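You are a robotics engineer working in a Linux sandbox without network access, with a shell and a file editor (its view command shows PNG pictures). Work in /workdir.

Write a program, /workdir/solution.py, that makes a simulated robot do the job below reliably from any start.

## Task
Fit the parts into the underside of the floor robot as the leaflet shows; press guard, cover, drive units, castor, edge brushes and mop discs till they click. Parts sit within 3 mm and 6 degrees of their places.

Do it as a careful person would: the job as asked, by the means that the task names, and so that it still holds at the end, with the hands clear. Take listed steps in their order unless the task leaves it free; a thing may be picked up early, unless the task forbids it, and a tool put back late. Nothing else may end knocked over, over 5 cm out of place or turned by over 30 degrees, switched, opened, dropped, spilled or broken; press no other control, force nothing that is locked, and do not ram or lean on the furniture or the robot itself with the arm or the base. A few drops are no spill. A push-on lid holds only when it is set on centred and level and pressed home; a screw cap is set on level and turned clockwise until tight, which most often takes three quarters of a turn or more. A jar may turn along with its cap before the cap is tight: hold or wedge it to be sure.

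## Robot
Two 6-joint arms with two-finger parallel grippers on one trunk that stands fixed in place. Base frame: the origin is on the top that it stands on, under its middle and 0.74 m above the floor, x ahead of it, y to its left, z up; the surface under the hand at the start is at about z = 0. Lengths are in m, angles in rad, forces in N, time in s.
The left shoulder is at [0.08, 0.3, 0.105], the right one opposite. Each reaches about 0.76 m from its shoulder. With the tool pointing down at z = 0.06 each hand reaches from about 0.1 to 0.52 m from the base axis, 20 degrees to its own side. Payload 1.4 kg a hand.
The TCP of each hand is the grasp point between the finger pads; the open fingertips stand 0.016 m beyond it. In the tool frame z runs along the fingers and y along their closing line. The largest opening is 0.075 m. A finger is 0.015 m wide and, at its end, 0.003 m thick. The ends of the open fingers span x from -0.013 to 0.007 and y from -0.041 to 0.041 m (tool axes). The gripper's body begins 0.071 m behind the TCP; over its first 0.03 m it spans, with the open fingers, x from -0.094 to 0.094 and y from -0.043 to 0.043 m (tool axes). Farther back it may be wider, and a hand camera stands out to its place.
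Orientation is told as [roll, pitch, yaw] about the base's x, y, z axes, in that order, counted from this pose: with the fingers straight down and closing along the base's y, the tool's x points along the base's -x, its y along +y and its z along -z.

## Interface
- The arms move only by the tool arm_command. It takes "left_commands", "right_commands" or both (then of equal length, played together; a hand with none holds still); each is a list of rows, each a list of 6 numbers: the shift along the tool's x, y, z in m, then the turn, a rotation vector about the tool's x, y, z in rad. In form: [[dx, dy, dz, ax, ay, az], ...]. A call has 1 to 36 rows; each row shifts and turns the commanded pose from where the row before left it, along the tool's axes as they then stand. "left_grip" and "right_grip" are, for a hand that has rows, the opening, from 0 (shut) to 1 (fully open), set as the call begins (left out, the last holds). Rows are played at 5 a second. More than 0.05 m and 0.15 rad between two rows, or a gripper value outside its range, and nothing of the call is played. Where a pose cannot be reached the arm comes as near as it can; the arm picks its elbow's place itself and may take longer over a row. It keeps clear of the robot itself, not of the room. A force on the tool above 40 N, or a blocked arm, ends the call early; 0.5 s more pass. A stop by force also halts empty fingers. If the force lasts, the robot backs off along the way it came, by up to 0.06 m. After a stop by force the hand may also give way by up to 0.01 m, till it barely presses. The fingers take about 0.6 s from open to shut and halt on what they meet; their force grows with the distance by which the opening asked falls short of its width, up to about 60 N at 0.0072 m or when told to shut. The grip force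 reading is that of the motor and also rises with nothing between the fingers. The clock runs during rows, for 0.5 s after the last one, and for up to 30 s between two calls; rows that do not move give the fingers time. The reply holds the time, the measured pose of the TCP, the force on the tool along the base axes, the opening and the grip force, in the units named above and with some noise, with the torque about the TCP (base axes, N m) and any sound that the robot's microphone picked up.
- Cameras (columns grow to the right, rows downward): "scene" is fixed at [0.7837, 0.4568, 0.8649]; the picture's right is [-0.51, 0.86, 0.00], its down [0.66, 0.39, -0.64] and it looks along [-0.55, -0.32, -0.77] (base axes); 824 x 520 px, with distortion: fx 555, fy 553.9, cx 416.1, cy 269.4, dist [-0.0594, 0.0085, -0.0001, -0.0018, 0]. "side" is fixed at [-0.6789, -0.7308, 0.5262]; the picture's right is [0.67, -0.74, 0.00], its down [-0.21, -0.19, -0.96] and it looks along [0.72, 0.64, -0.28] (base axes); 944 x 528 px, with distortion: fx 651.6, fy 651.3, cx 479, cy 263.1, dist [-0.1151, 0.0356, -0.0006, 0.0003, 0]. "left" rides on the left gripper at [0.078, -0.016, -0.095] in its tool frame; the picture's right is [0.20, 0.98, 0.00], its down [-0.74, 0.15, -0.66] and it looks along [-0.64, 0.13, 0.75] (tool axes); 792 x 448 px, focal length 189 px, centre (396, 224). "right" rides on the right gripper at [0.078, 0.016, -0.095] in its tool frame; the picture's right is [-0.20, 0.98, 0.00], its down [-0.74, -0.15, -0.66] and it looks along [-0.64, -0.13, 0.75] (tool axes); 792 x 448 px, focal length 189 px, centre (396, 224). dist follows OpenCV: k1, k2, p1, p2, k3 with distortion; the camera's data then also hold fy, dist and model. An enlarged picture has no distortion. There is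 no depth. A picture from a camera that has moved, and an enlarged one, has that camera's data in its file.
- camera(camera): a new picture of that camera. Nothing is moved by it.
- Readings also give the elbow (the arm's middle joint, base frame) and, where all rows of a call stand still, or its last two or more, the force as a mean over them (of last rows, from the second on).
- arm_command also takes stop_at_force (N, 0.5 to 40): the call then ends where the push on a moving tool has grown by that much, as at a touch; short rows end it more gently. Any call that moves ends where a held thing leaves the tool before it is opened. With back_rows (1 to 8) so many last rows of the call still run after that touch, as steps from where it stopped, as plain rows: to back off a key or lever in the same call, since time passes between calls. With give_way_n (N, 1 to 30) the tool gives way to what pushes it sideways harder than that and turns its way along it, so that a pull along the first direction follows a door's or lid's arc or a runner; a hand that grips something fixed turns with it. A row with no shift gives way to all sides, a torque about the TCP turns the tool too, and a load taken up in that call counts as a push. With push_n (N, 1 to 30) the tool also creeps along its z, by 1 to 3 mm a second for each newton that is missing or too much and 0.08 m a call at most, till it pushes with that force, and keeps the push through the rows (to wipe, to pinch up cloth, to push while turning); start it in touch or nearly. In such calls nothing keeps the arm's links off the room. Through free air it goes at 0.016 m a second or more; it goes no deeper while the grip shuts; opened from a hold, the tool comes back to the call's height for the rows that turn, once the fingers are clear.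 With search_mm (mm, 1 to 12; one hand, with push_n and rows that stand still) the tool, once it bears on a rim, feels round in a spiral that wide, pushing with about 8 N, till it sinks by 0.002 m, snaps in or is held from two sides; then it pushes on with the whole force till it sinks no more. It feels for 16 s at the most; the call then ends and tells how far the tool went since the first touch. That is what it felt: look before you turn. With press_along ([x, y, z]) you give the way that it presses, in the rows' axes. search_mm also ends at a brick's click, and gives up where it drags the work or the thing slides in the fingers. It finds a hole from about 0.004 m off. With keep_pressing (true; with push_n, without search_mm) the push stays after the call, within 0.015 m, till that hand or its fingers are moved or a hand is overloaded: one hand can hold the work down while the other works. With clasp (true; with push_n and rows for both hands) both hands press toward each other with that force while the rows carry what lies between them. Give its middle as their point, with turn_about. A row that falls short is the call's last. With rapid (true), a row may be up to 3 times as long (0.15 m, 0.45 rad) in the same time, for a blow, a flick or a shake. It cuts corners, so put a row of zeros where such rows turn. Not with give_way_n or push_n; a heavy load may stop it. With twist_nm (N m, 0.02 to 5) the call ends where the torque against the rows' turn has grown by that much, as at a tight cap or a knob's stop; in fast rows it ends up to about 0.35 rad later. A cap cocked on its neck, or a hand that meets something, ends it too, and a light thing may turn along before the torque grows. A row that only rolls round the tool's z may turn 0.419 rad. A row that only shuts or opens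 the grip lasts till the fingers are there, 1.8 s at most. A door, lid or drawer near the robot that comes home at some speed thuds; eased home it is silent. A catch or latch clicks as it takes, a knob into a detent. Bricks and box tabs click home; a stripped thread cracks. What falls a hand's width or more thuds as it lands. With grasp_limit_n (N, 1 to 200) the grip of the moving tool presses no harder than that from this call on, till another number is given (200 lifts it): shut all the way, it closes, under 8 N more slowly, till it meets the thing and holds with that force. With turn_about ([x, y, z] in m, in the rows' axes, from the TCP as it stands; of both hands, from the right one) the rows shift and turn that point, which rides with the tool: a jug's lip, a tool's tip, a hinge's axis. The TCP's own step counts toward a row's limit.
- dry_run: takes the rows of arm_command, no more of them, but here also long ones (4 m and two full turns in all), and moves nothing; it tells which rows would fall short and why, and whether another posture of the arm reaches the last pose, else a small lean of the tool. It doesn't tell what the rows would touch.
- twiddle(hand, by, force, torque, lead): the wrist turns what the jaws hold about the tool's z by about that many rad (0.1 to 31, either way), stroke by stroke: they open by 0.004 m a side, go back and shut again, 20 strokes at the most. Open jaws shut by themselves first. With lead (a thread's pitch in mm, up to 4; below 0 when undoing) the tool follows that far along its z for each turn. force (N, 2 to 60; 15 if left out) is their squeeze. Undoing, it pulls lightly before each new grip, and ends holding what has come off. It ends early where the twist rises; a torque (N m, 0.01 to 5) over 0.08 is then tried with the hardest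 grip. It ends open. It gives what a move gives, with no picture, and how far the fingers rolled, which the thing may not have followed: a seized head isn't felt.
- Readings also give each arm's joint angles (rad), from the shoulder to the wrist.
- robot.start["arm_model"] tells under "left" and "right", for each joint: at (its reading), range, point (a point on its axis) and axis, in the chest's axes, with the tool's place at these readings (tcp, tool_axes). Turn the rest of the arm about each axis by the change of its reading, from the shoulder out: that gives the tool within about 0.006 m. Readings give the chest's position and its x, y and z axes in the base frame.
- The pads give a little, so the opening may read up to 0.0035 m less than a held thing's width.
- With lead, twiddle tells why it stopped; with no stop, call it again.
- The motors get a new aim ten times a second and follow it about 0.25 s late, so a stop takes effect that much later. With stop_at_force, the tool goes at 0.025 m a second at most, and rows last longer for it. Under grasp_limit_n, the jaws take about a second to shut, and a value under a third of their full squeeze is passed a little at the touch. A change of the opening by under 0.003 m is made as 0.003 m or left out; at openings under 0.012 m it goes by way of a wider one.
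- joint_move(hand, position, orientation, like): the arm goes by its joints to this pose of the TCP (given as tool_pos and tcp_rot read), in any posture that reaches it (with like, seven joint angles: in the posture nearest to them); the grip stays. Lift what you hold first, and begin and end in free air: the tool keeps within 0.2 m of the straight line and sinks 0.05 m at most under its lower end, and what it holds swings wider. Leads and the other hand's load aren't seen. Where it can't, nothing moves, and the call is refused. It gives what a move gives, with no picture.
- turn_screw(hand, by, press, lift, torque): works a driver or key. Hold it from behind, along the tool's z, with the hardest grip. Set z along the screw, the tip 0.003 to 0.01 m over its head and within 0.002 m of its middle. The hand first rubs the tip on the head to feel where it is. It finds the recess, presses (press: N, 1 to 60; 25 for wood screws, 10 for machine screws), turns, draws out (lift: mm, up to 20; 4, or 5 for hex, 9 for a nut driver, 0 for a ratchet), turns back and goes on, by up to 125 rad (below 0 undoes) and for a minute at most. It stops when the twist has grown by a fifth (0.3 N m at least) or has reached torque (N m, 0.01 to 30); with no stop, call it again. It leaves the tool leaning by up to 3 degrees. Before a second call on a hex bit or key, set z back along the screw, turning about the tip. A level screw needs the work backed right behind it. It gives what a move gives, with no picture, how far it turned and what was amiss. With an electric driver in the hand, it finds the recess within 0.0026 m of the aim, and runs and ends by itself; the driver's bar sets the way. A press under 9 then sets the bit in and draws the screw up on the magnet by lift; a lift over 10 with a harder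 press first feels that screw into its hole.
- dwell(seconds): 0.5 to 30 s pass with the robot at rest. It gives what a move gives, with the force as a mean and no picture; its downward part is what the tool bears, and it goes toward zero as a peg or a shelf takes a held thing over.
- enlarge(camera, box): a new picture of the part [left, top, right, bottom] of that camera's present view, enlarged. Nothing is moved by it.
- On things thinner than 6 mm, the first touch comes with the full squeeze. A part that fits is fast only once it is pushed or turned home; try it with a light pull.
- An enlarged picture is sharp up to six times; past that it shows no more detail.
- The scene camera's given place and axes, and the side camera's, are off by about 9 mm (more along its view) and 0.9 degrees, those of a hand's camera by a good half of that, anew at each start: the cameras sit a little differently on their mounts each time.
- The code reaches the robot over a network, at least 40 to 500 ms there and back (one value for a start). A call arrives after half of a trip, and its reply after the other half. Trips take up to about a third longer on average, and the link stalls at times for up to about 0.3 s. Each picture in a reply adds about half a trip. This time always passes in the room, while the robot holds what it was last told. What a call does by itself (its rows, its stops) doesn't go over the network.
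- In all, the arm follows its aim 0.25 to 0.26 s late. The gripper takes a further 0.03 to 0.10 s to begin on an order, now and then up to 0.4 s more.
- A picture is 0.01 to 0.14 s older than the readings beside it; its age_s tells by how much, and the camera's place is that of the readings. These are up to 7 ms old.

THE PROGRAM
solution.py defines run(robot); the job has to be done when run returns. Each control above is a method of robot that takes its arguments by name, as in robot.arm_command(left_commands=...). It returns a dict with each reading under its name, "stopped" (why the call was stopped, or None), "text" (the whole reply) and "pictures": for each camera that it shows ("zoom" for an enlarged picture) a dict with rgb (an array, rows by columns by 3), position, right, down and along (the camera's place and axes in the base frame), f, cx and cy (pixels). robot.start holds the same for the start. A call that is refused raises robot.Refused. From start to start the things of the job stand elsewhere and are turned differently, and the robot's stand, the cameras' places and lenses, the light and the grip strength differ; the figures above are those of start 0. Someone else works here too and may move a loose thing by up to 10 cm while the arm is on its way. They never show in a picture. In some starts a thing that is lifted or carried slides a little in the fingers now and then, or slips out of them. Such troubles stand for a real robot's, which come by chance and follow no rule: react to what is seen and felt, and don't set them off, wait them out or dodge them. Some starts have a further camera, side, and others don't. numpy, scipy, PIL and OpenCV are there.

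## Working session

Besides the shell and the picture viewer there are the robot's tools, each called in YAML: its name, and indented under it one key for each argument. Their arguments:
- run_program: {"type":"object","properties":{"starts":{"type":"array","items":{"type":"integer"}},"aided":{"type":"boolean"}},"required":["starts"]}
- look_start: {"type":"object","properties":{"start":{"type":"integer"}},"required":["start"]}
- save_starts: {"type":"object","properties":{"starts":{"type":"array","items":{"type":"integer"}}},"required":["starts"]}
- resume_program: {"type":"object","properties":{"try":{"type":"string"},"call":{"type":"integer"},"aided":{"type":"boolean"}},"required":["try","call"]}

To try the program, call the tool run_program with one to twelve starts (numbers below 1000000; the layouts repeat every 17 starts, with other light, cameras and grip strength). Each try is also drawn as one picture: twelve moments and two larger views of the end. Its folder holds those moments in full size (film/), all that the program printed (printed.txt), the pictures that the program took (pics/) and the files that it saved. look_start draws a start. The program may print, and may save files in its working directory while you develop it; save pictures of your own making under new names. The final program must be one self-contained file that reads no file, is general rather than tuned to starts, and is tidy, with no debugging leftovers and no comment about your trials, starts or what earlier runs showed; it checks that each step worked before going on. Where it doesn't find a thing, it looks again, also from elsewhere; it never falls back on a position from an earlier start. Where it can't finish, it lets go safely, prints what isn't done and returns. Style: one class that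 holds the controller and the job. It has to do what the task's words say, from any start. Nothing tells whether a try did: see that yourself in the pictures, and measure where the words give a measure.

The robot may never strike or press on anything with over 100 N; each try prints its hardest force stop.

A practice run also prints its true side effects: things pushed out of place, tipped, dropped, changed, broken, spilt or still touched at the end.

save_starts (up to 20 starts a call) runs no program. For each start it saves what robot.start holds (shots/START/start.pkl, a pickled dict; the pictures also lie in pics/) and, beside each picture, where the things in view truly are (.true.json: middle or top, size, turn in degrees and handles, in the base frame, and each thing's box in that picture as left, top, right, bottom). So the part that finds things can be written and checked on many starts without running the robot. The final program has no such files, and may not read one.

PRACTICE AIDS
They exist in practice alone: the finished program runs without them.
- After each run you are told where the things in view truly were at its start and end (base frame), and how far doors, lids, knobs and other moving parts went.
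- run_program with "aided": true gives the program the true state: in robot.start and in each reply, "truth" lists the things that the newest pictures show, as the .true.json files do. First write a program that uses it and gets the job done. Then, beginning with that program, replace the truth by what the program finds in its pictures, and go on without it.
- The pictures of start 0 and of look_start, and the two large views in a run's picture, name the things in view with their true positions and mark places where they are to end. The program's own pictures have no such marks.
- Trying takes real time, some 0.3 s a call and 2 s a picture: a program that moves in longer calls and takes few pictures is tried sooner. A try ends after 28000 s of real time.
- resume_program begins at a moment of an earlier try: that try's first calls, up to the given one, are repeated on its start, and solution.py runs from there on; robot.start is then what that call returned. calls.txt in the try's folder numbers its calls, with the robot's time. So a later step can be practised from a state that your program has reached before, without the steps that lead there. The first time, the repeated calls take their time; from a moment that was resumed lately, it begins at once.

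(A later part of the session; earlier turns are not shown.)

View /workdir/tmp/m.png

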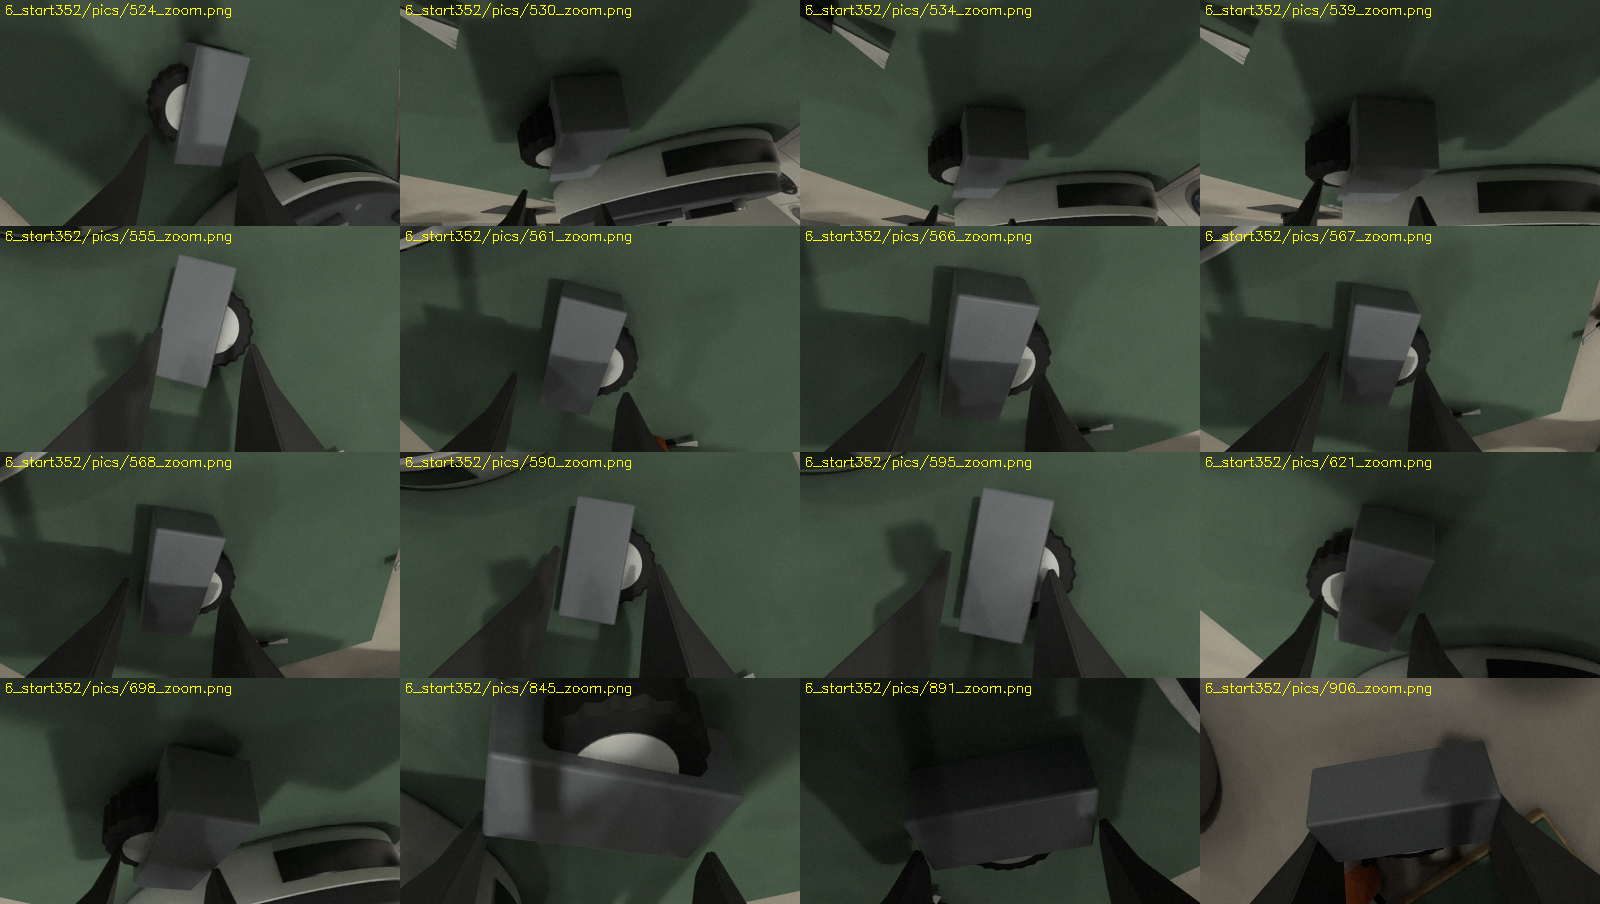

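```bash
cd /workdir && cat dev/src/f_parts.py dev/src/d_vision.py
```

```text
# ---------------------------------------------------------------- the parts and how they are held

LYING, UPENDED, CROSSWISE = spin(np.pi / 2, X_AXIS), spin(np.pi, X_AXIS), [spin(-np.pi / 2)]
PINCH = 10 * MM


def grip_of(tool, width, leeway=8 * MM, cost=0.0, seats=False, snug=None):
    """A tool pose in a part's axes. snug: what becomes of it as the jaws square the part.

    leeway: the room on either side of the part between the open fingers. seats: whether it serves to fit the part.
    """
    opening = min(width + 2 * leeway, FULL_OPENING)
    return Record(pose=tool, snug=tool if snug is None else snug, width=width, opening=opening, seats=seats,
                  cost=cost + 0.4 * (opening - width < 6 * MM))


def grips(width, height, leans, frames=(np.eye(4),), seats=True, cost=0.0):
    """Grips that pinch a part at a height (in mm) along the y of each frame, leaning about that line."""
    out = []
    for lean, frame in product(np.radians(leans), frames):
        rise = max(0.0, 6 * np.cos(lean) + 5.5 * abs(np.sin(lean)) - 6) if abs(lean) < 0.6 else 0.0
        tool = shift(z=(height + rise) * MM) @ frame @ pose(TOOL_DOWN) @ spin(lean, Y_AXIS) @ shift(z=-PINCH)
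        out.append(grip_of(tool, width * MM, cost=cost, seats=seats))
    return out


def rolled(holds, angles):
    """Shallow grips on the roller that are turned about its axis, either way."""
    return [grip_of(shift(z=16.2 * MM) @ turn @ shift(z=-13.5 * MM) @ grip.pose, grip.width, 6 * MM)
            for turn in spin(np.radians(np.outer(angles, (1, -1)).ravel()), X_AXIS) for grip in holds]


def rough_grips(kind, up):
    """Arrays of grips that take a part askew, off centre or another way across."""
    size, count = kind.model.high - kind.model.low, 12 if kind.round else 4
    frames = np.concatenate([spin(np.arange(count) * 2 * np.pi / count), [LYING, inverse(LYING)]])
    widths = np.abs(frames[:, :3, 1]) @ size
    widths[:count] = size[0] if kind.round else widths[:count]
    which, lean, roll, skew, offset, rise = np.array(list(product(
        np.flatnonzero(widths < 72 * MM), range(0, 360, 10), (0, 5, -5, 10, -10, 20, -20, 30, -30),
        (0, 12, -12, 24, -24), (0,) if kind.round else (0, 0.3, -0.3, 0.6, -0.6), (MM, 4 * MM)))).T
    frames, widths = frames[which.astype(int), :3, :3], widths[which.astype(int)].round(4)
    points = np.where(which[:, None] < count, carry(kind.grips[0].pose, PINCH * Z_AXIS), kind.model.centre)
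    points = points + frames[:, :, 0] * size * offset[:, None] / 2 + np.outer(rise, up)
    poses, snug = (pose(frames @ TOOL_DOWN @ Rotation.from_euler("YXZ", angles, degrees=True).as_matrix(), points)
                   @ shift(z=-PINCH) for angles in (np.c_[lean, roll, skew], np.outer(lean, X_AXIS)))
    pads = [points + poses[:, :3, 1] * side * widths[:, None] / 2 for side in (1, -1)]
    keep = np.max([np.min([distance(pad, body) for body in kind.bulks], 0) for pad in pads], 0) < MM
    costs = 2.0 + (roll / 25) ** 2 + (skew / 20) ** 2 + 2 * offset ** 2 + 30 * rise
    return Record(poses=poses[keep], snug=snug[keep], widths=widths[keep], costs=costs[keep])


def part_kind(name, model, bulks, holds, seats, mouth, turns=2, clicks=False, sides=(), falls=(), tipped=(),
              rolls=False, span=5, sketch=None):
    """seats: (x, y, z) of the part's foot on the deck. mouth: the height over the deck at which it enters.

    turns: how many ways round it fits. sides: turns that give the other ways in which it may lie.
    falls: those in which only a fall leaves it. tipped: more in which it may be set down while it is righted.
    rolls: all its sides look alike. span: the opening of the fingertips that press on its top.
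    sketch: a simpler model to search with.
    """
    ways = np.array(list(product(np.linspace(-1, 1, 5), (-1.0, 0.0, 1.0), (-1.0, 1.0))))
    rims = np.c_[unit(ways[:, :2]), ways[:, 2]]
    corners = np.concatenate([carry(b.pose, b.half * (rims if b.rounded else ways)) for b in bulks])
    seats = [shift(*np.multiply(seat, MM)) for seat in seats]
    return Record(name=name, model=model, sketch=sketch or model, bulks=bulks, grips=holds, corners=corners,
                  seats=seats, mouth=mouth * MM - seats[0][2, 3], turns=turns, round=turns > 2, clicks=clicks,
                  sides=[np.eye(4)] + [spin(np.pi)] * (turns == 1) + list(sides), falls=list(falls),
                  tipped=[*sides, *falls, *tipped], rolls=rolls, span=span * MM, height=model.high[2],
                  release=max(0.0, 2 * MM - carry(seats[0] @ holds[0].pose, FINGERTIPS)[:, 2].min()))


def part_kinds():
    """The kinds of parts in the order of the leaflet."""
    slight = (0, 10, -10, 20, -20, 30, -30)
    steep = [sign * lean for lean in (40, 45, 50, 70, 90, 110) for sign in (1, -1)]
    all_round = steep + [sign * lean for lean in (130, 135, 140, 165) for sign in (1, -1)]
    pair, both_ways = (1, -1), spin([0, np.pi])
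    rolling = rolled(grips(31, 16.5, (0, 15, -15, 30, -30), both_ways), (60, 70, 80, 95, 110, 120, 140, 155, 170))
    return [
        part_kind("brush roller", roller_shape(), [bulk(148, 33, 0, 31)], grips(31, 16.5, slight, both_ways) + rolling,
                  [(0, -2, -14)], 0, turns=1, sides=spin(np.radians([90, 135, 180]), X_AXIS),
                  tipped=spin(np.radians([-90, -135, 28, -28]), X_AXIS), sketch=roller_shape(vanes=False)),
        part_kind("roller guard", frame_shape((165.9, 49), (124.45, 35), 13.05, GREY, 0.0), [bulk(166, 49, 0, 13)],
                  grips(49, 9.5, slight), [(0, -2, 0)], 8, clicks=True, span=39),
        part_kind("battery", battery_shape(), [bulk(71, 37, 0, 32)],
                  grips(37, 21, slight) + grips(37, 16, all_round, seats=False)
                  + grips(70.5, 16, all_round, CROSSWISE, seats=False),
                  [(0, 68, -24)], 0, span=15, sides=[LYING, UPENDED], falls=[ALONG_X], rolls=True),
        part_kind("battery cover", shape(block(79.7, 45.75, 0, 11.95, COAL, bevel=0.5)), [bulk(80, 46, 0, 12)],
                  grips(46, 9, slight), [(0, 68, 0)], 8, clicks=True, span=20),
        part_kind("drive unit", drive_shape(), [bulk(29, 71, 0, 34), bulk(18, 44, 34, 53)],
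                  grips(29, 22, slight, CROSSWISE) + grips(29, 20, all_round, CROSSWISE, seats=False)
                  + grips(71, 22, slight, cost=1.0) + grips(71, 21, steep, seats=False)
                  + grips(52.5, 26, (70, 90, 110, -70, -90, -110), [LYING], seats=False),
                  [(108 * side, -4, -24) for side in pair], 0, clicks=True, sides=[ALONG_X],
                  falls=spin(np.radians([90, 146.5]), X_AXIS)),
        part_kind("castor", castor_shape(), [drum(14.5, 0, 46)],
                  grips(29, 22, slight, CROSSWISE) + grips(29, 22, steep, CROSSWISE, seats=False),
                  [(0, 116, -24)], 0, turns=24, clicks=True, sides=[LYING]),
        part_kind("dust box", frame_shape((65.7, 51.7), (60.95, 46.75), 33.6, CLEAR, 0.2, CLEAR), [bulk(66, 52, 0, 34)],
                  grips(52, 23, slight) + grips(52, 19, steep, seats=False)
                  + grips(66, 23, slight, CROSSWISE, cost=1.0) + grips(66, 19, steep, CROSSWISE, seats=False),
                  [(0, -80, -24)], 0, span=46.5, falls=[LYING, ALONG_X]),
        part_kind("filter", frame_shape((58.7, 44.6), (51.8, 37.3), 18.5, ORANGE, 1.1, WHITE), [bulk(59, 45, 0, 19)],
                  grips(45, 15, slight) + grips(59, 15, slight, CROSSWISE, cost=1.0), [(0, -80, 0)], 10, span=38),
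        part_kind("edge brush", brush_shape(), [drum(12, 0, 22), drum(36, 0, 6)], grips(24, 16, slight),
                  [(84 * side, 83, 0) for side in pair], 10.5, turns=24, clicks=True),
        part_kind("mop disc", mop_shape(), [drum(28.5, 0, 21)], grips(57, 13, slight),
                  [(69 * side, -82, 0) for side in pair], 10, turns=24, clicks=True)]


DECK_BULKS = [drum(140, -62, 0)] + [drum(r, 0, 12, side * x, y) for side in (1, -1)
                                    for r, x, y in ((8, 69, -82), (5, 84, 83))]
TRUNK_BULKS = [drum(52, 0, 42), drum(42, 0, 105), drum(27, 0, 900)]
STAND_BULKS = TRUNK_BULKS + [body for y in (300, -300) for body in (
    drum(42, 0, 70, 60, y), drum(55, 65, 155, 60, y), bulk(76, 204, 0, 5, 60, y))]


def spins(kind):
    return spin(np.arange(kind.turns) * 2 * np.pi / kind.turns)


def resting(kind, side, yaws):
    """The part on one of its sides at several yaws, with its middle over the origin and its foot at height 0."""
    return spin(yaws) @ shift(*-carry(side, kind.model.centre)[:2], -carry(side, kind.model.corners)[:, 2].min()) @ side


def look_alikes(kind, place):
    """The pose and those in which a part would look much the same."""
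    axis = np.eye(3)[np.abs(place[2, :3]).argmax()] if not kind.round else unit(place[2, :3] * [1, 1, 0])
    turns = [spin(np.pi)] * (kind.turns == 1) + [spin(np.pi, axis)] * int(tilt_of(place) > 0.8)
    turns = [LYING, UPENDED, inverse(LYING)] if kind.rolls else turns
    return [place] + [place @ shift(z=16.5 * MM) @ turn @ shift(z=-16.5 * MM) for turn in turns]


def overlap(one, other, share=0.6):
    """Whether two things, each with a kind and a pose, take up the same space, judged by a share of the first."""
    middle = one.kind.model.centre
    core = middle + np.multiply.outer([0.0, share / 2, share], one.kind.corners[:30] - middle).reshape(-1, 3)
    return distance(carry(one.pose, core), placed(other.kind.bulks, other.pose)[0]).min() < 0


def yaw_of(place):
    return np.arctan2(place[1, 0], place[0, 0])


def level(place, height):
    """The same place and yaw, lying flat at a height."""
    return shift(place[0, 3], place[1, 3], height) @ spin(yaw_of(place))


def tilt_of(place):
    return np.arccos(np.clip(place[..., 2, 2], -1, 1))


def raised(poses, height):
    return shift(z=height) @ poses


def upward(tool):
    """The direction nearest to straight up in which open fingers slide off what is between them."""
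    return unit(Z_AXIS - tool[..., 2, 1:2] * tool[..., :3, 1])


def carrying(costs, ends):
    """The least cost of the carries that link the given places with each place, and with each grip of each arm.

    costs: of each hold, by arm, place, way round and grip. Each hold costs a half on top of that.
    """
    lying = np.where(np.isin(np.arange(costs.shape[1]), ends), 0.0, np.inf)[:, None, None]
    best = costs.min(2, keepdims=True) + 0.5
    for _ in range(6):
        held = (best + lying).min(1, keepdims=True)
        lying = np.minimum(lying, (best + held).min((0, 3))[..., None])
    return lying, held


# ---------------------------------------------------------------- pictures

# Log red/green, log blue/green and log brightness of each paint, less those of the green board.
PAINT_MEANS = np.array([(0, 0, 0), (0.82, -0.37, 0.05), (-0.5, 0.79, -0.25), (-0.16, 0.45, 0.16),
                        (0.15, 0.18, 0.1), (0.175, 0.19, -0.17), (0.185, 0.14, -0.8), (0.195, 0.11, 0.4),
                        (0, 0, -0.1), (0.105, 0.135, 0.02), (0.12, 0.27, 0.45), (0.18, 0.18, -0.45)], np.float32)
PAINT_SIGMAS = np.array([(99, 99, 99), (0.16, 0.24, 0.5), (0.3, 0.16, 0.55), (0.09, 0.07, 0.33),
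                         (0.04, 0.04, 0.45), (0.035, 0.03, 0.28), (0.055, 0.05, 0.39), (0.04, 0.035, 0.42),
                         (0.035, 0.035, 0.35), (0.04, 0.05, 0.22), (0.09, 0.12, 0.4), (0.03, 0.03, 0.38)], np.float32)
PAINT_COVERS = np.where(np.arange(len(PAINT_MEANS)) == PRINT, 0.2, 1.0)
SIDE_SHADE = np.array([-0.03, -0.03, -0.35], np.float32)
TINT_AXES = np.array([(1, 0, 1 / 3), (-1, -1, 1 / 3), (0, 1, 1 / 3)], np.float32)


def tint(colours):
    return np.log(colours.astype(np.float32) + 8) @ TINT_AXES


def likeness(tints, paints):
    return (1 + np.sum(((tints - PAINT_MEANS[paints]) / PAINT_SIGMAS[paints]) ** 2, -1) / 12) ** -3


def board_tint(pictures):
    """The tint of the green board in one camera's pictures, or None if it does not show."""
    tints = np.concatenate([tint(cv2.blur(p["rgb"], (5, 5))[::4, ::4]).reshape(-1, 3) for p in pictures])
    green = tints[(tints[:, 0] + tints[:, 1] < -0.24) & (tints[:, :2] < -0.02).all(1)]
    return np.median(green, 0) if len(green) > 200 else None


def camera_pose(picture):
    axes = np.stack([picture["right"], picture["down"], picture["along"]], 1)
    return pose(Rotation.from_matrix(axes).as_matrix(), picture["position"])


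def make_view(picture, place, blockers=(), balance=None):
    """A picture taken from place. blockers: (hulls, pose) pairs that stand in front of things."""
    return Record(image=cv2.GaussianBlur(picture["rgb"], (0, 0), 0.7), pose=place, f=picture["f"],
                  middle=np.array([picture["cx"], picture["cy"]]) - 0.5, blockers=list(blockers),
                  balance=balance, cache={})


def altered(view, **changes):
    return Record(**{**vars(view), **changes})


def pixels(view, local):
    """Pixels of points in the camera's axes, and which of them lie in the picture."""
    spots = local[..., :2] / np.maximum(local[..., 2:], 0.01) * view.f + view.middle
    height, width = view.image.shape[:2]
    inside = (spots > 3).all(-1) & (spots[..., 0] < width - 4) & (spots[..., 1] < height - 4)
    return spots, inside & (local[..., 2] > 0.02)


def blocked(view, points):
    out = np.zeros(len(points), bool)
    for hulls, place in view.blockers:
        out |= hidden(points, view.pose[:3, 3], hulls, place)
    return out


def visible_edges(model, place, view, most=400):
    edges = outline(model, carry(inverse(place), view.pose[:3, 3]))
    world = carry(place, edges.points)
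    keep = np.flatnonzero(pixels(view, carry(inverse(view.pose), world))[1])
    keep = keep[~blocked(view, world[keep])]
    keep = keep[np.linspace(0, len(keep) - 1, min(most, len(keep))).astype(int)]
    return Record(**{key: value[keep] for key, value in vars(edges).items()})


def edge_lines(view, relative, edges):
    """Edge points in the camera's axes, their pixels and their normals in the picture."""
    local = carry(relative, edges.points)
    way = edges.tangents @ np.swapaxes(relative[..., :3, :3], -1, -2)
    way = unit(way[..., :2] * local[..., 2:] - local[..., :2] * way[..., 2:])
    return local, pixels(view, local)[0], way[..., ::-1] * [-1, 1]


def edge_candidates(view, spots, normals, edges, reach):
    """Offsets and strengths of the brightness steps along each edge point's normal."""
    steps = np.arange(-reach - 3, reach + 4)
    line = spots[:, None] + steps[:, None] * normals[:, None]
    aside = (normals[:, ::-1] * [1.5, -1.5])[:, None]
    profile = sum(cv2.remap(view.image, (line + k * aside).astype(np.float32), None, cv2.INTER_LINEAR,
                            borderMode=cv2.BORDER_REPLICATE).astype(np.float32) for k in (-1, 0, 1)) / 3
    change = profile[:, 3:-1] - profile[:, 1:-3]
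    size = norm(change)
    before, here, after = size[:, :-2], size[:, 1:-1], size[:, 2:]
    strength = here / (norm(profile[:, 3:-3]) + 25)
    peak = (here >= before) & (here > after) & (strength > 0.04)
    peak &= change[:, 1:-1].sum(2) * edges.step[:, None] >= 0
    offsets = steps[3:-3] + 0.5 * (before - after) / np.minimum(before - 2 * here + after, -1e-6)
    strength = np.where(peak, np.minimum(strength / 0.2, 1.0), 0.0)
    if view.balance is not None:
        for side, colours in enumerate((profile[:, :-6], profile[:, 6:])):
            strength *= 0.2 + 0.8 * likeness(tint(colours) - view.balance, edges.paints[:, side, None])
    return np.where(peak, offsets, 0.0), strength


def match_edges(view, place, edges, blur, pivot):
    """For each edge point: how far its edge is off (pixels), how sure, and the Jacobian."""
    relative = inverse(view.pose) @ place
    local, spots, normals = edge_lines(view, relative, edges)
    offsets, strength = edge_candidates(view, spots, normals, edges, int(2.5 * blur + 2))
    chance = strength * np.exp(-0.5 * (offsets / blur) ** 2)
    rows, best = np.arange(len(spots)), chance.argmax(1)
    slope = np.c_[normals, -np.sum(normals * local[:, :2], 1) / local[:, 2]] * view.f / local[:, 2:]
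    slope = slope @ view.pose[:3, :3].T
    lever = (edges.points - pivot) @ place[:3, :3].T
    return offsets[rows, best], chance[rows, best] / (chance.sum(1) + 0.1), np.c_[slope, cross(lever, slope)]


def refine(model, place, views, prior, blurs=(4, 3, 2, 1.5, 1, 1), anchor=None):
    """Fits the model's edges to the views. prior: information about the step from anchor."""
    anchor = place if anchor is None else anchor
    found = Record(pose=place, support=0.0, count=0, information=prior)
    for stage, blur in enumerate(blurs):
        if stage % 3 == 0:
            seen = [(view, edges) for view in views
                    for edges in [visible_edges(model, found.pose, view)] if len(edges.points) > 5]
        if not seen:
            break
        weights = np.concatenate([edges.weight for _, edges in seen])
        for _ in range(2):
            offset, sure, jacobian = map(np.concatenate, zip(*(
                match_edges(view, found.pose, edges, blur, model.centre) for view, edges in seen)))
            scaled = jacobian.T * (sure * weights / (2.0 * blur ** 2))
            information = scaled @ jacobian + prior
            step = np.linalg.solve(information, scaled @ offset + prior @ gap(found.pose, anchor, model.centre))
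            found = Record(pose=nudge(found.pose, step, model.centre), count=len(sure),
                           support=np.average(sure, weights=weights), information=information)
    return found


def view_tints(view):
    if "tints" not in view.cache:
        view.cache["tints"] = tint(cv2.GaussianBlur(view.image, (0, 0), 1.2)) - view.balance
    return view.cache["tints"]


def edge_distances(view):
    """For eight directions, each pixel's distance to the nearest edge that faces that way."""
    if "distances" not in view.cache:
        smooth = cv2.GaussianBlur(np.log(view.image.astype(np.float32) + 20), (0, 0), 0.9)
        dx, dy = cv2.Sobel(smooth, -1, 1, 0), cv2.Sobel(smooth, -1, 0, 1)
        xx, yy, xy = (np.einsum("ijk,ijk->ij", a, b) for a, b in ((dx, dx), (dy, dy), (dx, dy)))
        angle, size = 0.5 * np.arctan2(2 * xy, xx - yy), 1000 * np.sqrt(np.hypot(xx - yy, 2 * xy))
        thin = cv2.Canny(*((size * f(angle)).astype(np.int16) for f in (np.cos, np.sin)), 170, 300, L2gradient=True)
        sector = np.where(thin > 0, np.floor(angle * 8 / np.pi).astype(np.int8) % 8, -1)
        away = [cv2.distanceTransform(((sector != k) & (sector != (k - 1) % 8)).astype(np.uint8), cv2.DIST_L2, 3)
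                for k in range(8)]
        view.cache["distances"] = (3 * np.minimum(away, 85)).astype(np.uint8)
    return view.cache["distances"]


def visible_skin(model, place, view, most=80):
    eye = carry(inverse(place), view.pose[:3, 3])
    keep = np.flatnonzero(np.sum(unit(eye - model.skin) * model.skin_normals, 1) > 0.2)
    keep = keep[np.linspace(0, len(keep) - 1, min(most, len(keep))).astype(int)]
    keep = keep[~hidden(model.skin[keep], eye, model.hulls) & ~blocked(view, carry(place, model.skin[keep]))]
    steepness = np.clip(1 - model.skin_normals[keep] @ place[2, :3], 0, 1).astype(np.float32)
    return model.skin[keep], model.skin_paints[keep], np.outer(steepness, SIDE_SHADE)


def rate_colours(model, middle, poses, views, most=80, fussy=False):
    """How well the colours in the views bear out poses that lie around middle. fussy: each paint has to show."""
    total, count = np.zeros((2, len(poses), len(PAINT_MEANS)))
    for view in views:
        points, paints, shades = visible_skin(model, middle, view, most)
        spots, inside = pixels(view, carry((inverse(view.pose) @ poses).astype(np.float32), points))
        x, y = np.moveaxis(np.rint(spots * inside[..., None]).astype(int), -1, 0)
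        which = np.eye(len(PAINT_MEANS))[paints]
        total += (likeness(view_tints(view)[y, x] - shades, paints) * inside) @ which
        count += inside @ which
    total = np.minimum(total / PAINT_COVERS, count)
    worst = np.sqrt(((total + 1) / (count + 1)).min(1)) if fussy else 1.0
    return worst * total.sum(1) / (0.7 * count.sum(1) + 0.3 * count.sum(1).max() + 4)


def rate_edges(model, middle, poses, views, blur):
    """How well the edges in the views bear them out, to within blur (m)."""
    total, count = np.zeros((2, len(poses)))
    for view in views:
        edges = visible_edges(model, middle, view, 120)
        local, spots, normals = edge_lines(view, (inverse(view.pose) @ poses).astype(np.float32), edges)
        inside = pixels(view, local)[1]
        x, y = np.moveaxis(np.rint(spots * inside[..., None]).astype(int), -1, 0)
        sector = np.rint(np.arctan2(normals[..., 1], normals[..., 0]) * 8 / np.pi).astype(int) % 8
        off = edge_distances(view)[sector, y, x] / 3 / (1 + blur * view.f / np.maximum(local[..., 2], 0.02))
        total += (np.exp(-0.5 * off ** 2) * inside) @ edges.weight
        count += inside @ edges.weight
    return total / (0.7 * count + 0.3 * count.max() + 4)


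def rate(model, middle, poses, views, blur):
    return rate_colours(model, middle, poses, views), rate_edges(model, middle, poses, views, blur)


def prospects(model, stances, spots, views, blur, count):
    """The best few poses, apart from each other, out of all stances at all spots, with their ratings."""
    if not len(spots):
        return []
    views = [altered(view, blockers=[]) for view in views]
    middle, places = shift(*spots.mean(0)), pose(position=spots)
    colours = np.max([rate_colours(model, middle @ stance, places @ stance, views, 30, fussy=True)
                      for stance in stances[::len(stances) // 10 + 1]], 0)
    places = places[np.argsort(-colours)[:200]] if colours.max() > 0.1 else places[:0]
    found = []
    if len(places):
        scores = np.prod([rate(model, middle @ stance, places @ stance, views, blur) for stance in stances], 1)
        for _ in range(count):
            stance, place = np.unravel_index(scores.argmax(), scores.shape)
            found.append((places[place] @ stances[stance], scores[stance, place]))
            alike = norm(gap(stances[stance], stances)[:, 3:]) < 0.5
            scores[np.ix_(alike, norm(places[:, :3, 3] - places[place, :3, 3]) < 0.025)] = 0.0
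    return found


def anneal(model, start, covariance, views, rounds=6, count=160):
    """The best pose that a shrinking random search around start comes upon, and its rating."""
    random = np.random.default_rng(0)
    scale = np.r_[1, 1, 1, [0.6 * model.radius] * 3]
    precision = np.linalg.inv(covariance)
    mean, spread_now = np.zeros(6), covariance
    for _ in range(rounds):
        steps = mean + np.vstack([np.zeros(6), random.multivariate_normal(np.zeros(6), spread_now, count)])
        blur = max(0.3 * norm(np.sqrt(np.diag(spread_now)) * scale), 0.7 * MM)
        poses = nudge(start, steps, model.centre)
        score = np.mean(rate(model, poses[0], poses, views, blur), 0)
        order = np.argsort(0.003 * np.sum(steps @ precision * steps, 1) - score)[:count // 12]
        mean = np.average(steps[order], 0, np.arange(len(order), 0, -1) ** 2)
        spread_now = 0.7 * np.cov(steps[order].T) + 0.15 * spread_now
    return Record(pose=poses[order[0]], score=score[order[0]])


def locate(model, start, covariance, views, coarse=True, blur=6):
    """Search, then edge fit. quality joins the colour and edge ratings; merit leans more on the edges."""
    guess = anneal(model, start, covariance, views).pose if coarse else start
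    found = refine(model, guess, views, np.linalg.inv(covariance), np.minimum((6, 4, 3, 2, 1.5, 1, 1), blur), start)
    found.colour, found.edge = (float(r[0]) for r in rate(model, found.pose, found.pose[None], views, 0.4 * MM))
    found.quality = np.sqrt(found.colour) * found.edge
    found.merit = found.quality * found.edge
    return found


def verify(model, place, view):
    """The fit to a view of a pose that is nearly right, if at all."""
    return locate(model, place, np.diag([2 * MM] * 3 + [0.025] * 3) ** 2, [view], coarse=False)
```

```bash
cd /workdir && cat dev/src/i_search.py dev/src/j_plan.py; cat dev/aid.py dev/stub_full.py
```

```text
    # -------------------------------------------------------- searching

    def ground(self, spots):
        """The height of the table, the board or the floor robot under each spot."""
        on_board = (np.abs(carry(inverse(self.board), spots)[:, :2]) < BOARD_HALF).all(1)
        on_deck = norm((spots - self.deck[:3, 3])[:, :2]) < 0.137
        return np.where(on_deck, DECK_HEIGHT, on_board * BOARD_HEIGHT)

    def uneven(self, kind, place):
        """Whether a part that lies there may well lie tilted."""
        middle = kind.model.centre
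        levels = self.ground(carry(place, middle + 1.2 * (kind.corners - middle)))
        perched = carry(place, kind.model.corners)[:, 2].min() > levels[0] + 7 * MM
        return np.ptp(levels) > 0 or levels[0] == DECK_HEIGHT or perched or tilt_of(place) > 2

    def patch_spots(self, middle, fallen):
        """The spots of a square patch where a missing part may lie; one that has fallen may lie on other things."""
        spots = middle + np.mgrid[-15:16, -15:16, 0:1].reshape(3, -1).T * 8 * MM
        spots[:, 2] = self.ground(spots)
        for _ in range(9 * fallen):
            spots[clearances(spots + [0, 0, 5 * MM], 0.0, self.obstacles()) < MM, 2] += 4 * MM
        free = clearances(spots + [0, 0, 11 * MM], 0.0, self.obstacles()) > 3 * MM
        return spots[free & (fallen | (spots[:, 2] < DECK_HEIGHT))]

    def patch_views(self, spots, tried):
        """Two views of the spots, if possible by the hand on their side."""
        views = []
        for arm in self.arms[::1 if spots[:, 1].mean() > 0 else -1]:
            for _ in range(2 - len(views)):
                with suppress(RuntimeError):
                    view = self.view_from_elsewhere(arm, spots[::len(spots) // 40 + 1] + [0, 0, 0.02], 0.27, tried)
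                    views.append(self.covered(view))
                    views[-1].blockers.append((self.deck_model.hulls, self.deck))
        return views

    def examine(self, start, views):
        """The fit of a kind of part to the views, near a pose at which it may lie."""
        kind = start.kind
        tilt, height = (0.16, 6 * MM) if self.uneven(kind, start.pose) else (0.03, 2 * MM)
        covariance = np.diag([5 * MM, 5 * MM, height, tilt, tilt, 0.12]) ** 2
        guess = anneal(kind.sketch, start.pose, covariance, views)
        if guess.score < 0.4:
            return Record(kind=kind, pose=guess.pose, quality=0.0)
        place = refine(kind.model, guess.pose, views, np.linalg.inv(covariance), (6, 4, 3), start.pose).pose
        places = look_alikes(kind, place)
        fits = [[verify(kind.model, each, view) for view in views] for each in places]
        best = np.argmax([sum(found.merit for found in each) for each in fits])
        return Record(kind=kind, pose=places[best], quality=np.mean([found.quality for found in fits[best]]))

    def recognise(self, spots, views, missing, finds):
        """Adds to finds the fits of the missing parts to the likeliest places among the spots."""
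        def sure():
            return [find for _, find in self.allot(missing, finds) if find.quality > SURE]

        def wanted(kind):
            return sum(part.kind is kind for part in missing) > sum(find.kind is kind for find in sure())

        def barring(kind):
            return [find for find in sure() if find.kind is kind or find.quality > TRUSTED]

        def sides(kind):
            return kind.sides + kind.falls * any(part.kind is kind and part.last is not None for part in missing)

        tried, known = [], None
        while known != len(sure()):
            known, starts = len(sure()), []
            for kind, side in [(kind, side) for kind in filter(wanted, self.kinds) for side in sides(kind)]:
                taken = [body for find in barring(kind) for body in placed(find.kind.bulks, find.pose)]
                free = spots[clearances(spots + [0, 0, 11 * MM], 0.0, taken) > 6 * MM]
                count = 36 if abs(side[2, 2]) < 0.9 else 1 if kind.round else 18
                stances = resting(kind, side, np.arange(count) * np.pi / 18)
                starts += [Record(kind=kind, pose=start, score=score) for start, score in
                           prospects(kind.sketch, stances, free, views, 4 * MM, 2 + len(kind.seats)) if score > 0.08]
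            for start in sorted(starts, key=lambda start: -start.score):
                new = not any(other.kind is start.kind and np.allclose(other.pose, start.pose) for other in tried)
                if new and wanted(start.kind) and not any(overlap(start, find) for find in barring(start.kind)):
                    tried.append(start)
                    finds.append(self.examine(start, views))

    def allot(self, missing, finds):
        """Pairs of a missing part and the best find of its kind that nothing else lies on."""
        pairs, known = [], [part for part in self.parts if part.pose is not None]
        for find in sorted(finds, key=lambda find: -find.quality):
            vacant = [part for part in missing if part.kind is find.kind and all(part is not p for p, _ in pairs)]
            if not vacant or find.quality <= SEEN:
                continue
            taken = [other for _, other in pairs] + [part for part in known if part.kind is find.kind]
            clashes = [overlap(find, other) for other in taken]
            if not any(clashes + [overlap(find, part, 0.25) for part in known if part.seat is None]):
                pairs.append((vacant[0], find))
        return pairs

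    def confirm(self, find, finds, tried):
        """Settles a doubtful find by a closer look, against the other fits of its kind at that place."""
        rivals = [other.pose for other in finds if other.kind is find.kind and other.quality and overlap(other, find)]
        find.quality, doubt = 0.0, np.diag([3 * MM] * 3 + [0.05] * 3) ** 2
        for arm in self.arms[::1 if find.pose[1, 3] > 0 else -1]:
            with suppress(RuntimeError):
                view = self.covered(self.view_from_elsewhere(arm, carry(find.pose, find.kind.corners), 0.2, tried))
                view.blockers.append((self.deck_model.hulls, self.deck))
                found = max((locate(find.kind.model, place, doubt, [view]) for place in rivals), key=lambda f: f.merit)
                self.trace("confirm", view, find.kind.model, found, find.pose)
                if found.quality > 0.44 and found.edge > (0.78 if find.kind.sketch is find.kind.model else 0.65):
                    find.pose, find.quality = found.pose, max(found.quality, SURE + 0.01)
                return

    def survey(self, missing, finds, tried):
        """Looks over the table, patch by patch and twice if need be, until there is a sure find for each part."""
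        lasts = [part.last[:3, 3] * [1, 1, 0] for part in missing if part.last is not None]
        middles = sorted(lasts + self.patches(), key=lambda at: min([norm(at - last) for last in lasts], default=0))
        for number, middle in enumerate(lasts + 2 * middles):
            spots = self.patch_spots(middle, bool(lasts))
            views = self.patch_views(spots, tried) if len(spots) > 30 else []
            if views:
                self.recognise(spots, views, missing, finds)
            self.trace("patch", number, middle.round(2), len(views), [(f.kind.name[:9], round(float(f.quality), 2)) for _, f in self.allot(missing, finds)])
            while True:
                pairs = self.allot(missing, finds)
                doubtful = [find for _, find in pairs if find.quality <= SURE]
                if not doubtful or (len(pairs) < len(missing) and number < len(middles)):
                    break
                self.confirm(doubtful[-1], finds, tried)
            if len(pairs) == len(missing):
                break
        return pairs

    def search(self):
        """Finds the parts whose places are not known. Raises LookupError if one is nowhere to be seen."""
        missing, tried = [part for part in self.parts if part.pose is None], []
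        pairs = self.survey(missing, [], tried)
        if len(pairs) < len(missing):
            pairs = self.survey(missing, [find for _, find in pairs if find.quality > TRUSTED], tried)
        for part, find in pairs:
            part.pose, part.last = find.pose, None
            self.trace("found", part.kind.name, (part.pose[:3, 3] * 1e3).round(), round(np.degrees(tilt_of(part.pose))), round(find.quality, 2))
        for part in missing:
            if part.pose is None:
                raise LookupError(f"a {part.kind.name} was not found")

    def patches(self):
        """The middles of the patches around the board, the likeliest first."""
        middles = np.array(list(product(np.arange(-0.6, 0.61, 0.24), np.arange(-0.44, 0.45, 0.22), [0])))
        middles = middles[np.argsort(norm((np.abs(middles) - [0.28, 0, 0]) * [1, 0.9, 1]) + 0.1 * middles[:, 1])]
        middles = carry(self.board, middles)
        return [m for m in middles if min(norm(m[:2] - [0.06, y]) for y in (0.3, -0.3)) < 0.66 and m[0] > -0.15]

    # -------------------------------------------------------- planning

    def rested(self, part, slant=0.14):
        """The pose of a loose part, put right by what it lies on unless it slants more than that."""
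        model, place = part.kind.model, part.pose
        levels = self.ground(carry(place, part.kind.corners))
        if np.ptp(levels) == 0:
            up = place[:3, :3] @ unit(place[2, :3] * (np.abs(place[2, :3]) > slant))
            place = nudge(place, np.r_[0, 0, 0, cross(up, Z_AXIS)], model.centre)
        sinks = carry(place, model.corners)[:, 2].min() - levels
        sink = sinks[np.abs(sinks).argmin()]
        return raised(place, -sink) if abs(sink) < 7 * MM else part.pose

    def stands(self, part, margin=20 * MM, offset=np.eye(4)):
        """Level places on a grid, a margin away from other things, where the part can be set down to be taken anew."""
        kind = part.kind
        stances = resting(kind, np.eye(4), np.arange(0, 2 * np.pi / kind.turns - 0.01, np.pi / 9))
        for side in kind.tipped if tilt_of(part.pose) > 0.8 else ():
            as_it_lies = ((side @ spins(kind))[:, 2, :3] @ part.pose[2, :3]).max() > 0.72
            if as_it_lies or tilt_of(side) < tilt_of(part.pose) - 0.6:
                stances = np.vstack([stances, resting(kind, side, np.arange(12) * np.pi / 6)])
        spots = np.array(list(product(np.arange(0.12, 0.49, 0.03), np.arange(-0.48, 0.49, 0.04), [0])))
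        places = (self.stand @ pose(position=spots)[:, None] @ offset @ stances).reshape(-1, 4, 4)
        beyond = (np.abs(carry(inverse(self.board), carry(places, kind.corners))[..., :2]) - BOARD_HALF).max(-1)
        on_board = beyond.max(1) < -0.4 * margin
        places[on_board, 2, 3] += BOARD_HEIGHT
        places = places[on_board | (beyond.min(1) > 0.75 * margin) & (np.abs(places[:, 1, 3]) < 0.38)]
        things = [body for body in self.obstacles(without=part) if body.half[0] < 0.3]
        corners = carry(places, np.vstack([kind.corners, (kind.corners + kind.model.centre) / 2]))
        corners[..., 2] = margin
        return places[clearances(corners, 0.0, things).min(1) >= margin]

    def hold_costs(self, arm, tools, spare):
        """How awkward these tool poses are; infinite where they leave the joints less than spare."""
        costs = np.full(tools.shape[:-2], np.inf)
        likely = (tools[..., 2, 2] < -0.5) & (norm(carry(tools, WRIST) - [0.06, 0.3 * arm.side, 0.105]) < 0.61)
        if likely.any():
            tools = tools[likely]
            slack = np.minimum(*(solve(arm, raised(tools, height))[1] for height in (0, HOVER)))
            slack -= np.broadcast_to(spare, costs.shape)[likely]
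            lean = np.arccos(-np.clip(tools[:, 2, 2], -1, 1))
            strain = 0.4 * np.exp(-np.abs(slack) / 0.06) + 0.6 * np.exp(-np.abs(slack) / 0.025)
            costs[likely] = np.where(slack > 0, 1.2 * lean ** 2 + strain, np.inf)
            for tool in (tool for hand, tool in self.mishaps if hand is arm):
                costs[likely] += 0.7 * np.exp(-np.sum(((tools - tool) * [2.5, 2.5, 2.5, 30]) ** 2, (1, 2)))
        return costs

    def cramp(self, arm, tools, openings, bulks, wanted=2.0):
        """What the lack of room costs at tool poses and on the way up; infinite where the hand does not fit.

        openings: the least and the widest for each pose. wanted: the room (mm) that the fingers should have.
        """
        q = solve(arm, pose(position=np.multiply.outer([0, 0, 0.4, 1], HOVER * upward(tools))) @ tools)[0]
        bulks = bulks + arm_bulks(self.other(arm), self.other(arm).rest)
        balls = arm_balls(arm, q, np.reshape(openings, (2, -1))[[0, 1, 1, 0]])
        gaps = clearances(*balls, bulks, 16 * MM).min(0) / MM
        fingers, body = (part.min(-1) for part in np.split(gaps, [2 * len(FINGER_BALLS)], -1))
        crowding = np.maximum(0.0, 16 - body_gap(arm, q[[0, -1]]).min(0) / MM)
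        costs = 0.3 * np.maximum(0.0, wanted - fingers) + 0.05 * (16 - body)
        costs += 0.012 * crowding ** 2 + np.maximum(0.0, crowding - 15)
        lack = np.maximum(0.0, -np.minimum(fingers + 1, body - 4))
        return np.where(lack < 4, costs + lack + np.minimum(lack, 1.0), np.inf)

    def last_resorts(self, part):
        """The best few rough grips that an arm can take on the part as it lies."""
        rough, out = rough_grips(part.kind, part.pose[2, :3]), []
        tools = part.pose @ rough.poses
        for arm in self.arms:
            costs = self.hold_costs(arm, tools, 0.04) + rough.costs
            for width in np.unique(rough.widths[np.isfinite(costs)]):
                best = np.flatnonzero(np.isfinite(costs) & (rough.widths == width))
                best = best[np.argsort(costs[best])[:2500]]
                wide = min(width + 24 * MM, FULL_OPENING)
                extra = np.maximum(self.cramp(arm, tools[best], (width, width), self.obstacles(without=part), 5.0),
                                   self.cramp(arm, tools[best], (wide, wide), self.obstacles(), 5.0))
                for k in np.argsort(costs[best] + extra)[:min(3, np.isfinite(extra).sum())]:
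                    cost = rough.costs[best[k]] + extra[k]
                    out.append(grip_of(rough.poses[best[k]], width, 12 * MM, cost, snug=rough.snug[best[k]]))
        return out

    def first_carry(self, part, seats, stands, grips, holder):
        """The first of the fewest, easiest carries that bring the part to one of the seats, if any."""
        kind, bulks = part.kind, self.obstacles(without=part)
        places = np.array([part.pose, *(raised(self.deck @ seat, kind.release) for seat in seats), *stands])
        seat_rows = np.arange(1, 1 + len(seats))
        holds = spins(kind)[:, None] @ np.array([grip.pose for grip in grips])
        spare = np.where(np.arange(len(places)) > len(seats), 0.08, 0.03)
        costs = np.concatenate([[self.hold_costs(arm, places[some, None, None] @ holds, spare[some, None, None])
                                 for arm in self.arms]
                                for some in np.array_split(np.arange(len(places)), len(places) // 200 + 1)], 1)
        costs += [grip.cost for grip in grips]
        costs[:, seat_rows] = np.where([grip.seats for grip in grips], 1.5 * costs[:, seat_rows], np.inf)
        openings = np.tile([(grip.width, grip.opening - 4 * MM) for grip in grips], (len(places), 1, 1))
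        openings[seat_rows, :, 1] = np.minimum(openings[seat_rows, :, 0] + 6 * MM, FULL_OPENING)
        checked, batch = np.zeros(costs.shape, bool), 40
        if holder is not None:
            costs[:, 0], checked[:, 0] = np.inf, True
            costs[int(holder is self.arms[1]), 0, 0, -1] = 0.0
        while True:
            (lain, held), (to_lie, to_hold) = carrying(costs, [0]), carrying(costs, seat_rows)
            totals = costs + 0.5 + np.minimum(lain + to_hold, held + to_lie)
            if np.isinf(totals.min()):
                return None
            if checked[totals < totals.min() + 1e-6].all():
                break
            for number, arm in enumerate(self.arms):
                fresh = np.flatnonzero(~checked[number] & (totals[number] < totals.min() + batch / 400))
                fresh = fresh[np.argsort(totals[number].flat[fresh])[:batch]]
                place, way, grip = np.unravel_index(fresh, costs.shape[1:])
                if len(fresh):
                    checked[number, place, way, grip] = True
                    costs[number, place, way, grip] += self.cramp(
                        arm, places[place] @ holds[way, grip], openings[place, grip].T, bulks)
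            batch = min(2 * batch, 2000)
        number, taken, grip = np.unravel_index((costs + to_hold)[:, 0].argmin(), costs[:, 0].shape)
        place, way = np.unravel_index((costs + to_lie)[number, :, :, grip].argmin(), costs.shape[1:3])
        return Record(part=part, arm=self.arms[number], grip=grips[grip], total=totals.min(),
                      start=part.pose @ spins(kind)[taken], way=spins(kind)[way], stand=places[place],
                      seat=seats[place - 1] if place in seat_rows else None)

    def plan(self, part, seats, holder, held):
        """The next carry of a part, if any: to a seat, else to a stand, else in a rough grip, else to a tight spot."""
        grips = part.kind.grips + list(held)
        move = self.first_carry(part, seats, (), grips, holder)
        if move is None or move.total > 2.3:
            stands = self.stands(part)
            move = self.first_carry(part, seats, stands, grips, holder)
            if holder is None and (move is None or move.total > 4.5):
                grips += self.last_resorts(part)
                move = self.first_carry(part, seats, stands, grips, holder)
            if move is None:
                x, y, yaw = self.random.uniform([-0.03, -0.02, 0], [0, 0.02, np.pi / 9])
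                tight = self.stands(part, 9 * MM, shift(x, y) @ spin(yaw))
                move = self.first_carry(part, seats, np.vstack([stands, tight]), grips, holder)
        return move

    def best_move(self, parts, seats, holder=None, held=()):
        """The easiest next carry of any of the parts."""
        moves = [self.plan(part, seats, holder, held) for part in parts]
        return min(filter(None, moves), key=lambda move: move.total, default=None)

    def plan_press(self, part, seat):
        """The arm, its tool pose on the deck and the point of the tool that press on a part's top."""
        kind, options = part.kind, []
        holds = [grip for grip in kind.grips if grip.seats]
        turns = (seat @ spins(kind)[:, None] @ np.array([grip.pose for grip in holds])).reshape(-1, 4, 4)
        tips = np.outer(np.tanh(-turns[:, 2, 0] / 0.1), [5 * MM, 0, 0]) + [0, 0, 16 * MM]
        tools = pose(turns[:, :3, :3], carry(seat, [0, 0, kind.height])) @ pose(position=-tips)
        for arm in self.arms:
            slack = np.minimum(*(solve(arm, raised(self.deck @ tools, height))[1] for height in (0, HOVER)))
            costs = np.arccos(np.clip(-tools[:, 2, 2], -1, 1)) + np.exp(-slack / 0.08) + 0.2 * self.parked(arm)
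            costs += np.tile([grip.cost for grip in holds], kind.turns)
            options += [(costs[k], arm, tools[k], tips[k]) for k in np.flatnonzero(slack > 0.02)]
        bulks = self.obstacles(without=part)
        for _, arm, tool, tip in sorted(options, key=lambda option: option[0]):
            if self.cramp(arm, self.deck @ tool[None], (kind.span, kind.span), bulks)[0] < 2:
                return arm, tool, tip
        raise RuntimeError(f"no arm can press on the {kind.name}")
from lib import *
NAMES=dict(zip(["brush roller","roller guard","battery pack","battery cover","drive unit","ball castor","dust box","filter cassette","edge brush","mop disc"],range(10)))
def things_of(d):
    return d if isinstance(d,list) else d.get('things',d)
def true_pose(kind,t):
    R=spin(np.radians(t['yaw']))
    if t['tilt']>60: R=R@kind.tipped[0]
    return shift(*t['centre'])@R@shift(*-kind.model.centre)
def true_deck(ts):
    t=[t for t in ts if t['name']=='floor robot'][0]; return shift(*t['centre'][:2],DECK_HEIGHT)@spin(np.radians(t['yaw']))
def all_truth(n):
    out={}
    for f in sorted(glob.glob(f'/workdir/shots/{n%17}/pics/*.true.json')):
        for t in things_of(json.load(open(f))): out[t['name'],tuple(t['centre'])]=t
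    return list(out.values())
def adopt(J,ts):
    W=J.deck@inverse(true_deck(ts)); J.parts=[]
    if J.board is None: J.board=shift(J.deck[0,3]-0.008,J.deck[1,3])@spin(-np.pi/2); J.leaflet=J.board@shift(y=0.172)
    for t in ts:
        if t['name'] in NAMES:
            k=J.kinds[NAMES[t['name']]]; J.parts.append(Record(kind=k,pose=W@true_pose(k,t),seat=None,tilt=t['tilt'],clicked=False,presses=0,last=None))
        if t['name']=='floor robot board':
            J.board=W@shift(*t['centre'][:2])@spin(np.radians(t['yaw']))
            if J.board[0,1]<0: J.board=J.board@spin(np.pi)
            J.leaflet=J.board@shift(y=0.172)
    for p in J.parts:
        if 1<p.tilt<60:
            c=carry(inverse(J.board),p.pose[:3,3])[:2]; k=np.argmax(np.abs(c)-[.39,.16]); out=J.board[:3,k]*np.sign(c[k])
            p.pose=nudge(p.pose,np.r_[0,0,0,cross(Z_AXIS,out)*np.radians(p.tilt)],p.kind.model.centre)
class Fake:
    def __init__(s,n): s.start=pickle.load(open(f'/workdir/shots/{n}/start.pkl','rb'))
class Tap:
    """logs calls, counts them"""
    def __init__(s,robot,count=0): s.r=robot; s.n=count; s.start=robot.start; s.Refused=robot.Refused; s.f=open('log.txt','a'); s.last=None
    def note(s,*a): print(*a,file=s.f,flush=True)
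    def __getattr__(s,name):
        def call(**k):
            s.n+=1; r=getattr(s.r,name)(**k); s.last=r
            o={a:(len(b) if a.endswith('commands') else np.round(b,3) if a!='camera' and a!='hand' else b) for a,b in k.items() if a not in('like','position','orientation')}
            h=k.get('hand') or ('left' if 'left_commands' in k else 'right' if 'right_commands' in k else None)
            extra=[l for l in r['text'].split('\n') if not l.startswith(('t:','left_','right_','chest','left joints','right joints','stopped'))]
            s.note(s.n,name,' '.join(f'{a}={b}' for a,b in o.items()),*(('z',round(r[h+'_tool_pos'][2]*1e3,1),'F',r[h+'_wrist_force'],'op',r[h+'_opening'],r[h+'_grasp_force']) if h else ()),r['stopped'] or '',' | '.join(extra)[:400] if h else '')
            return r
        return call
def save(J,name):
    r=J.robot; J.robot=None; pickle.dump((r.n,J.__dict__),open(name+'.pkl','wb')); J.robot=r; r.note('checkpoint',name,r.n)
def load(robot,f):
    n,d=pickle.load(open(f,'rb')); J=Assembler.__new__(Assembler); J.__dict__=d; J.robot=Tap(robot,n) if robot else None
    if robot:
        d0=os.path.dirname(f)
        if os.path.exists(d0+'/pics/000_left.json'): J.robot.start={'pictures':{a:loadpic(d0+f'/pics/000_{a}.png') for a in ('left','right')}}
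    J.__dict__.setdefault('stand',np.eye(4)); J.__dict__.setdefault('mishaps',[]); J.__dict__.setdefault('daring',0.0); J.__dict__.setdefault('venture',None); [(a.__dict__.setdefault('stopped',None),a.__dict__.setdefault('balks',0)) for a in J.arms]; J.kinds=part_kinds(); J.deck_model=deck_shape()
    for p in J.parts: p.kind=[k for k in J.kinds if k.name==p.kind.name][0]
    return J
def fmt(T): return np.r_[T[:3,3]*1e3,np.degrees(rotvec(T[:3,:3]))].round(1)
def fgap(g): return np.r_[g[:3]*1e3,np.degrees(g[3:])].round(1)
def _trace(self,tag,*a):
    if self.robot is None or not hasattr(self.robot,'note'): return
    if len(a)>=4 and hasattr(a[0],'image'):
        view,model,found,start=a[:4]
        if start is None: return self.robot.note('   ',tag,'nothing')
        self.robot.note('   ',tag,f'q {found.quality:.2f} c {found.colour:.2f} e {found.edge:.2f} s {found.support:.2f} n {found.count}',fgap(gap(start,found.pose,model.centre)),*a[4:])
        cv2.imwrite(f'v{self.robot.n:04d}_{tag}{"b"*len(glob.glob(f"v{self.robot.n:04d}_{tag}*"))}.jpg',draw(view,model,found.pose),[1,80])
    elif tag=='checkpoint': save(self,f'c{self.robot.n}')
    elif tag=='move':
        m=a[0]; self.robot.note('>>',self.robot.n,m.part.kind.name,m.arm.name,f'grip {fgap(gap(m.part.kind.grips[0].pose,m.grip.pose)).round()} cost {m.grip.cost:.1f} total {m.total:.1f} from',(m.start[:3,3]*1e3).round(),f'tilt {np.degrees(tilt_of(m.start)):.0f} to','seat' if m.seat is not None else f'{(m.stand[:3,3]*1e3).round()} tilt {np.degrees(tilt_of(m.stand)):.0f}')
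    elif isinstance(a[0],np.ndarray) and len(a)==1: self.robot.note(' >',self.robot.n,tag,fgap(a[0]))
    else: self.robot.note('>>',self.robot.n,tag,*a)
Assembler.trace=_trace
def view_of(J,arm,f,opening=None):
    p=loadpic(f); q=joint_angles(arm.side,camera_pose(p)@inverse(arm.given_mount))[0]
    v=make_view(p,true_camera(arm,q),[(hand_shape(arm.opening if opening is None else opening).hulls,true_tool(arm,q))],arm.balance); v.q=q; return v
def pic_of(run,call):
    fs=sorted(glob.glob(run+'/pics/*_zoom.png'),key=lambda f:int(os.path.basename(f).split('_')[0]))
    calls=[int(l.split()[0]) for l in open(run+'/log.txt') if l.split()[1:2]==['enlarge']]
    return fs[calls.index(call)-len(calls)]
import sys; sys.path.insert(0,'/workdir/dev')
from aid import *
def run(robot):
    t0=time.time(); J=Assembler(Tap(robot)); J.run(); print('real',round(time.time()-t0))
```

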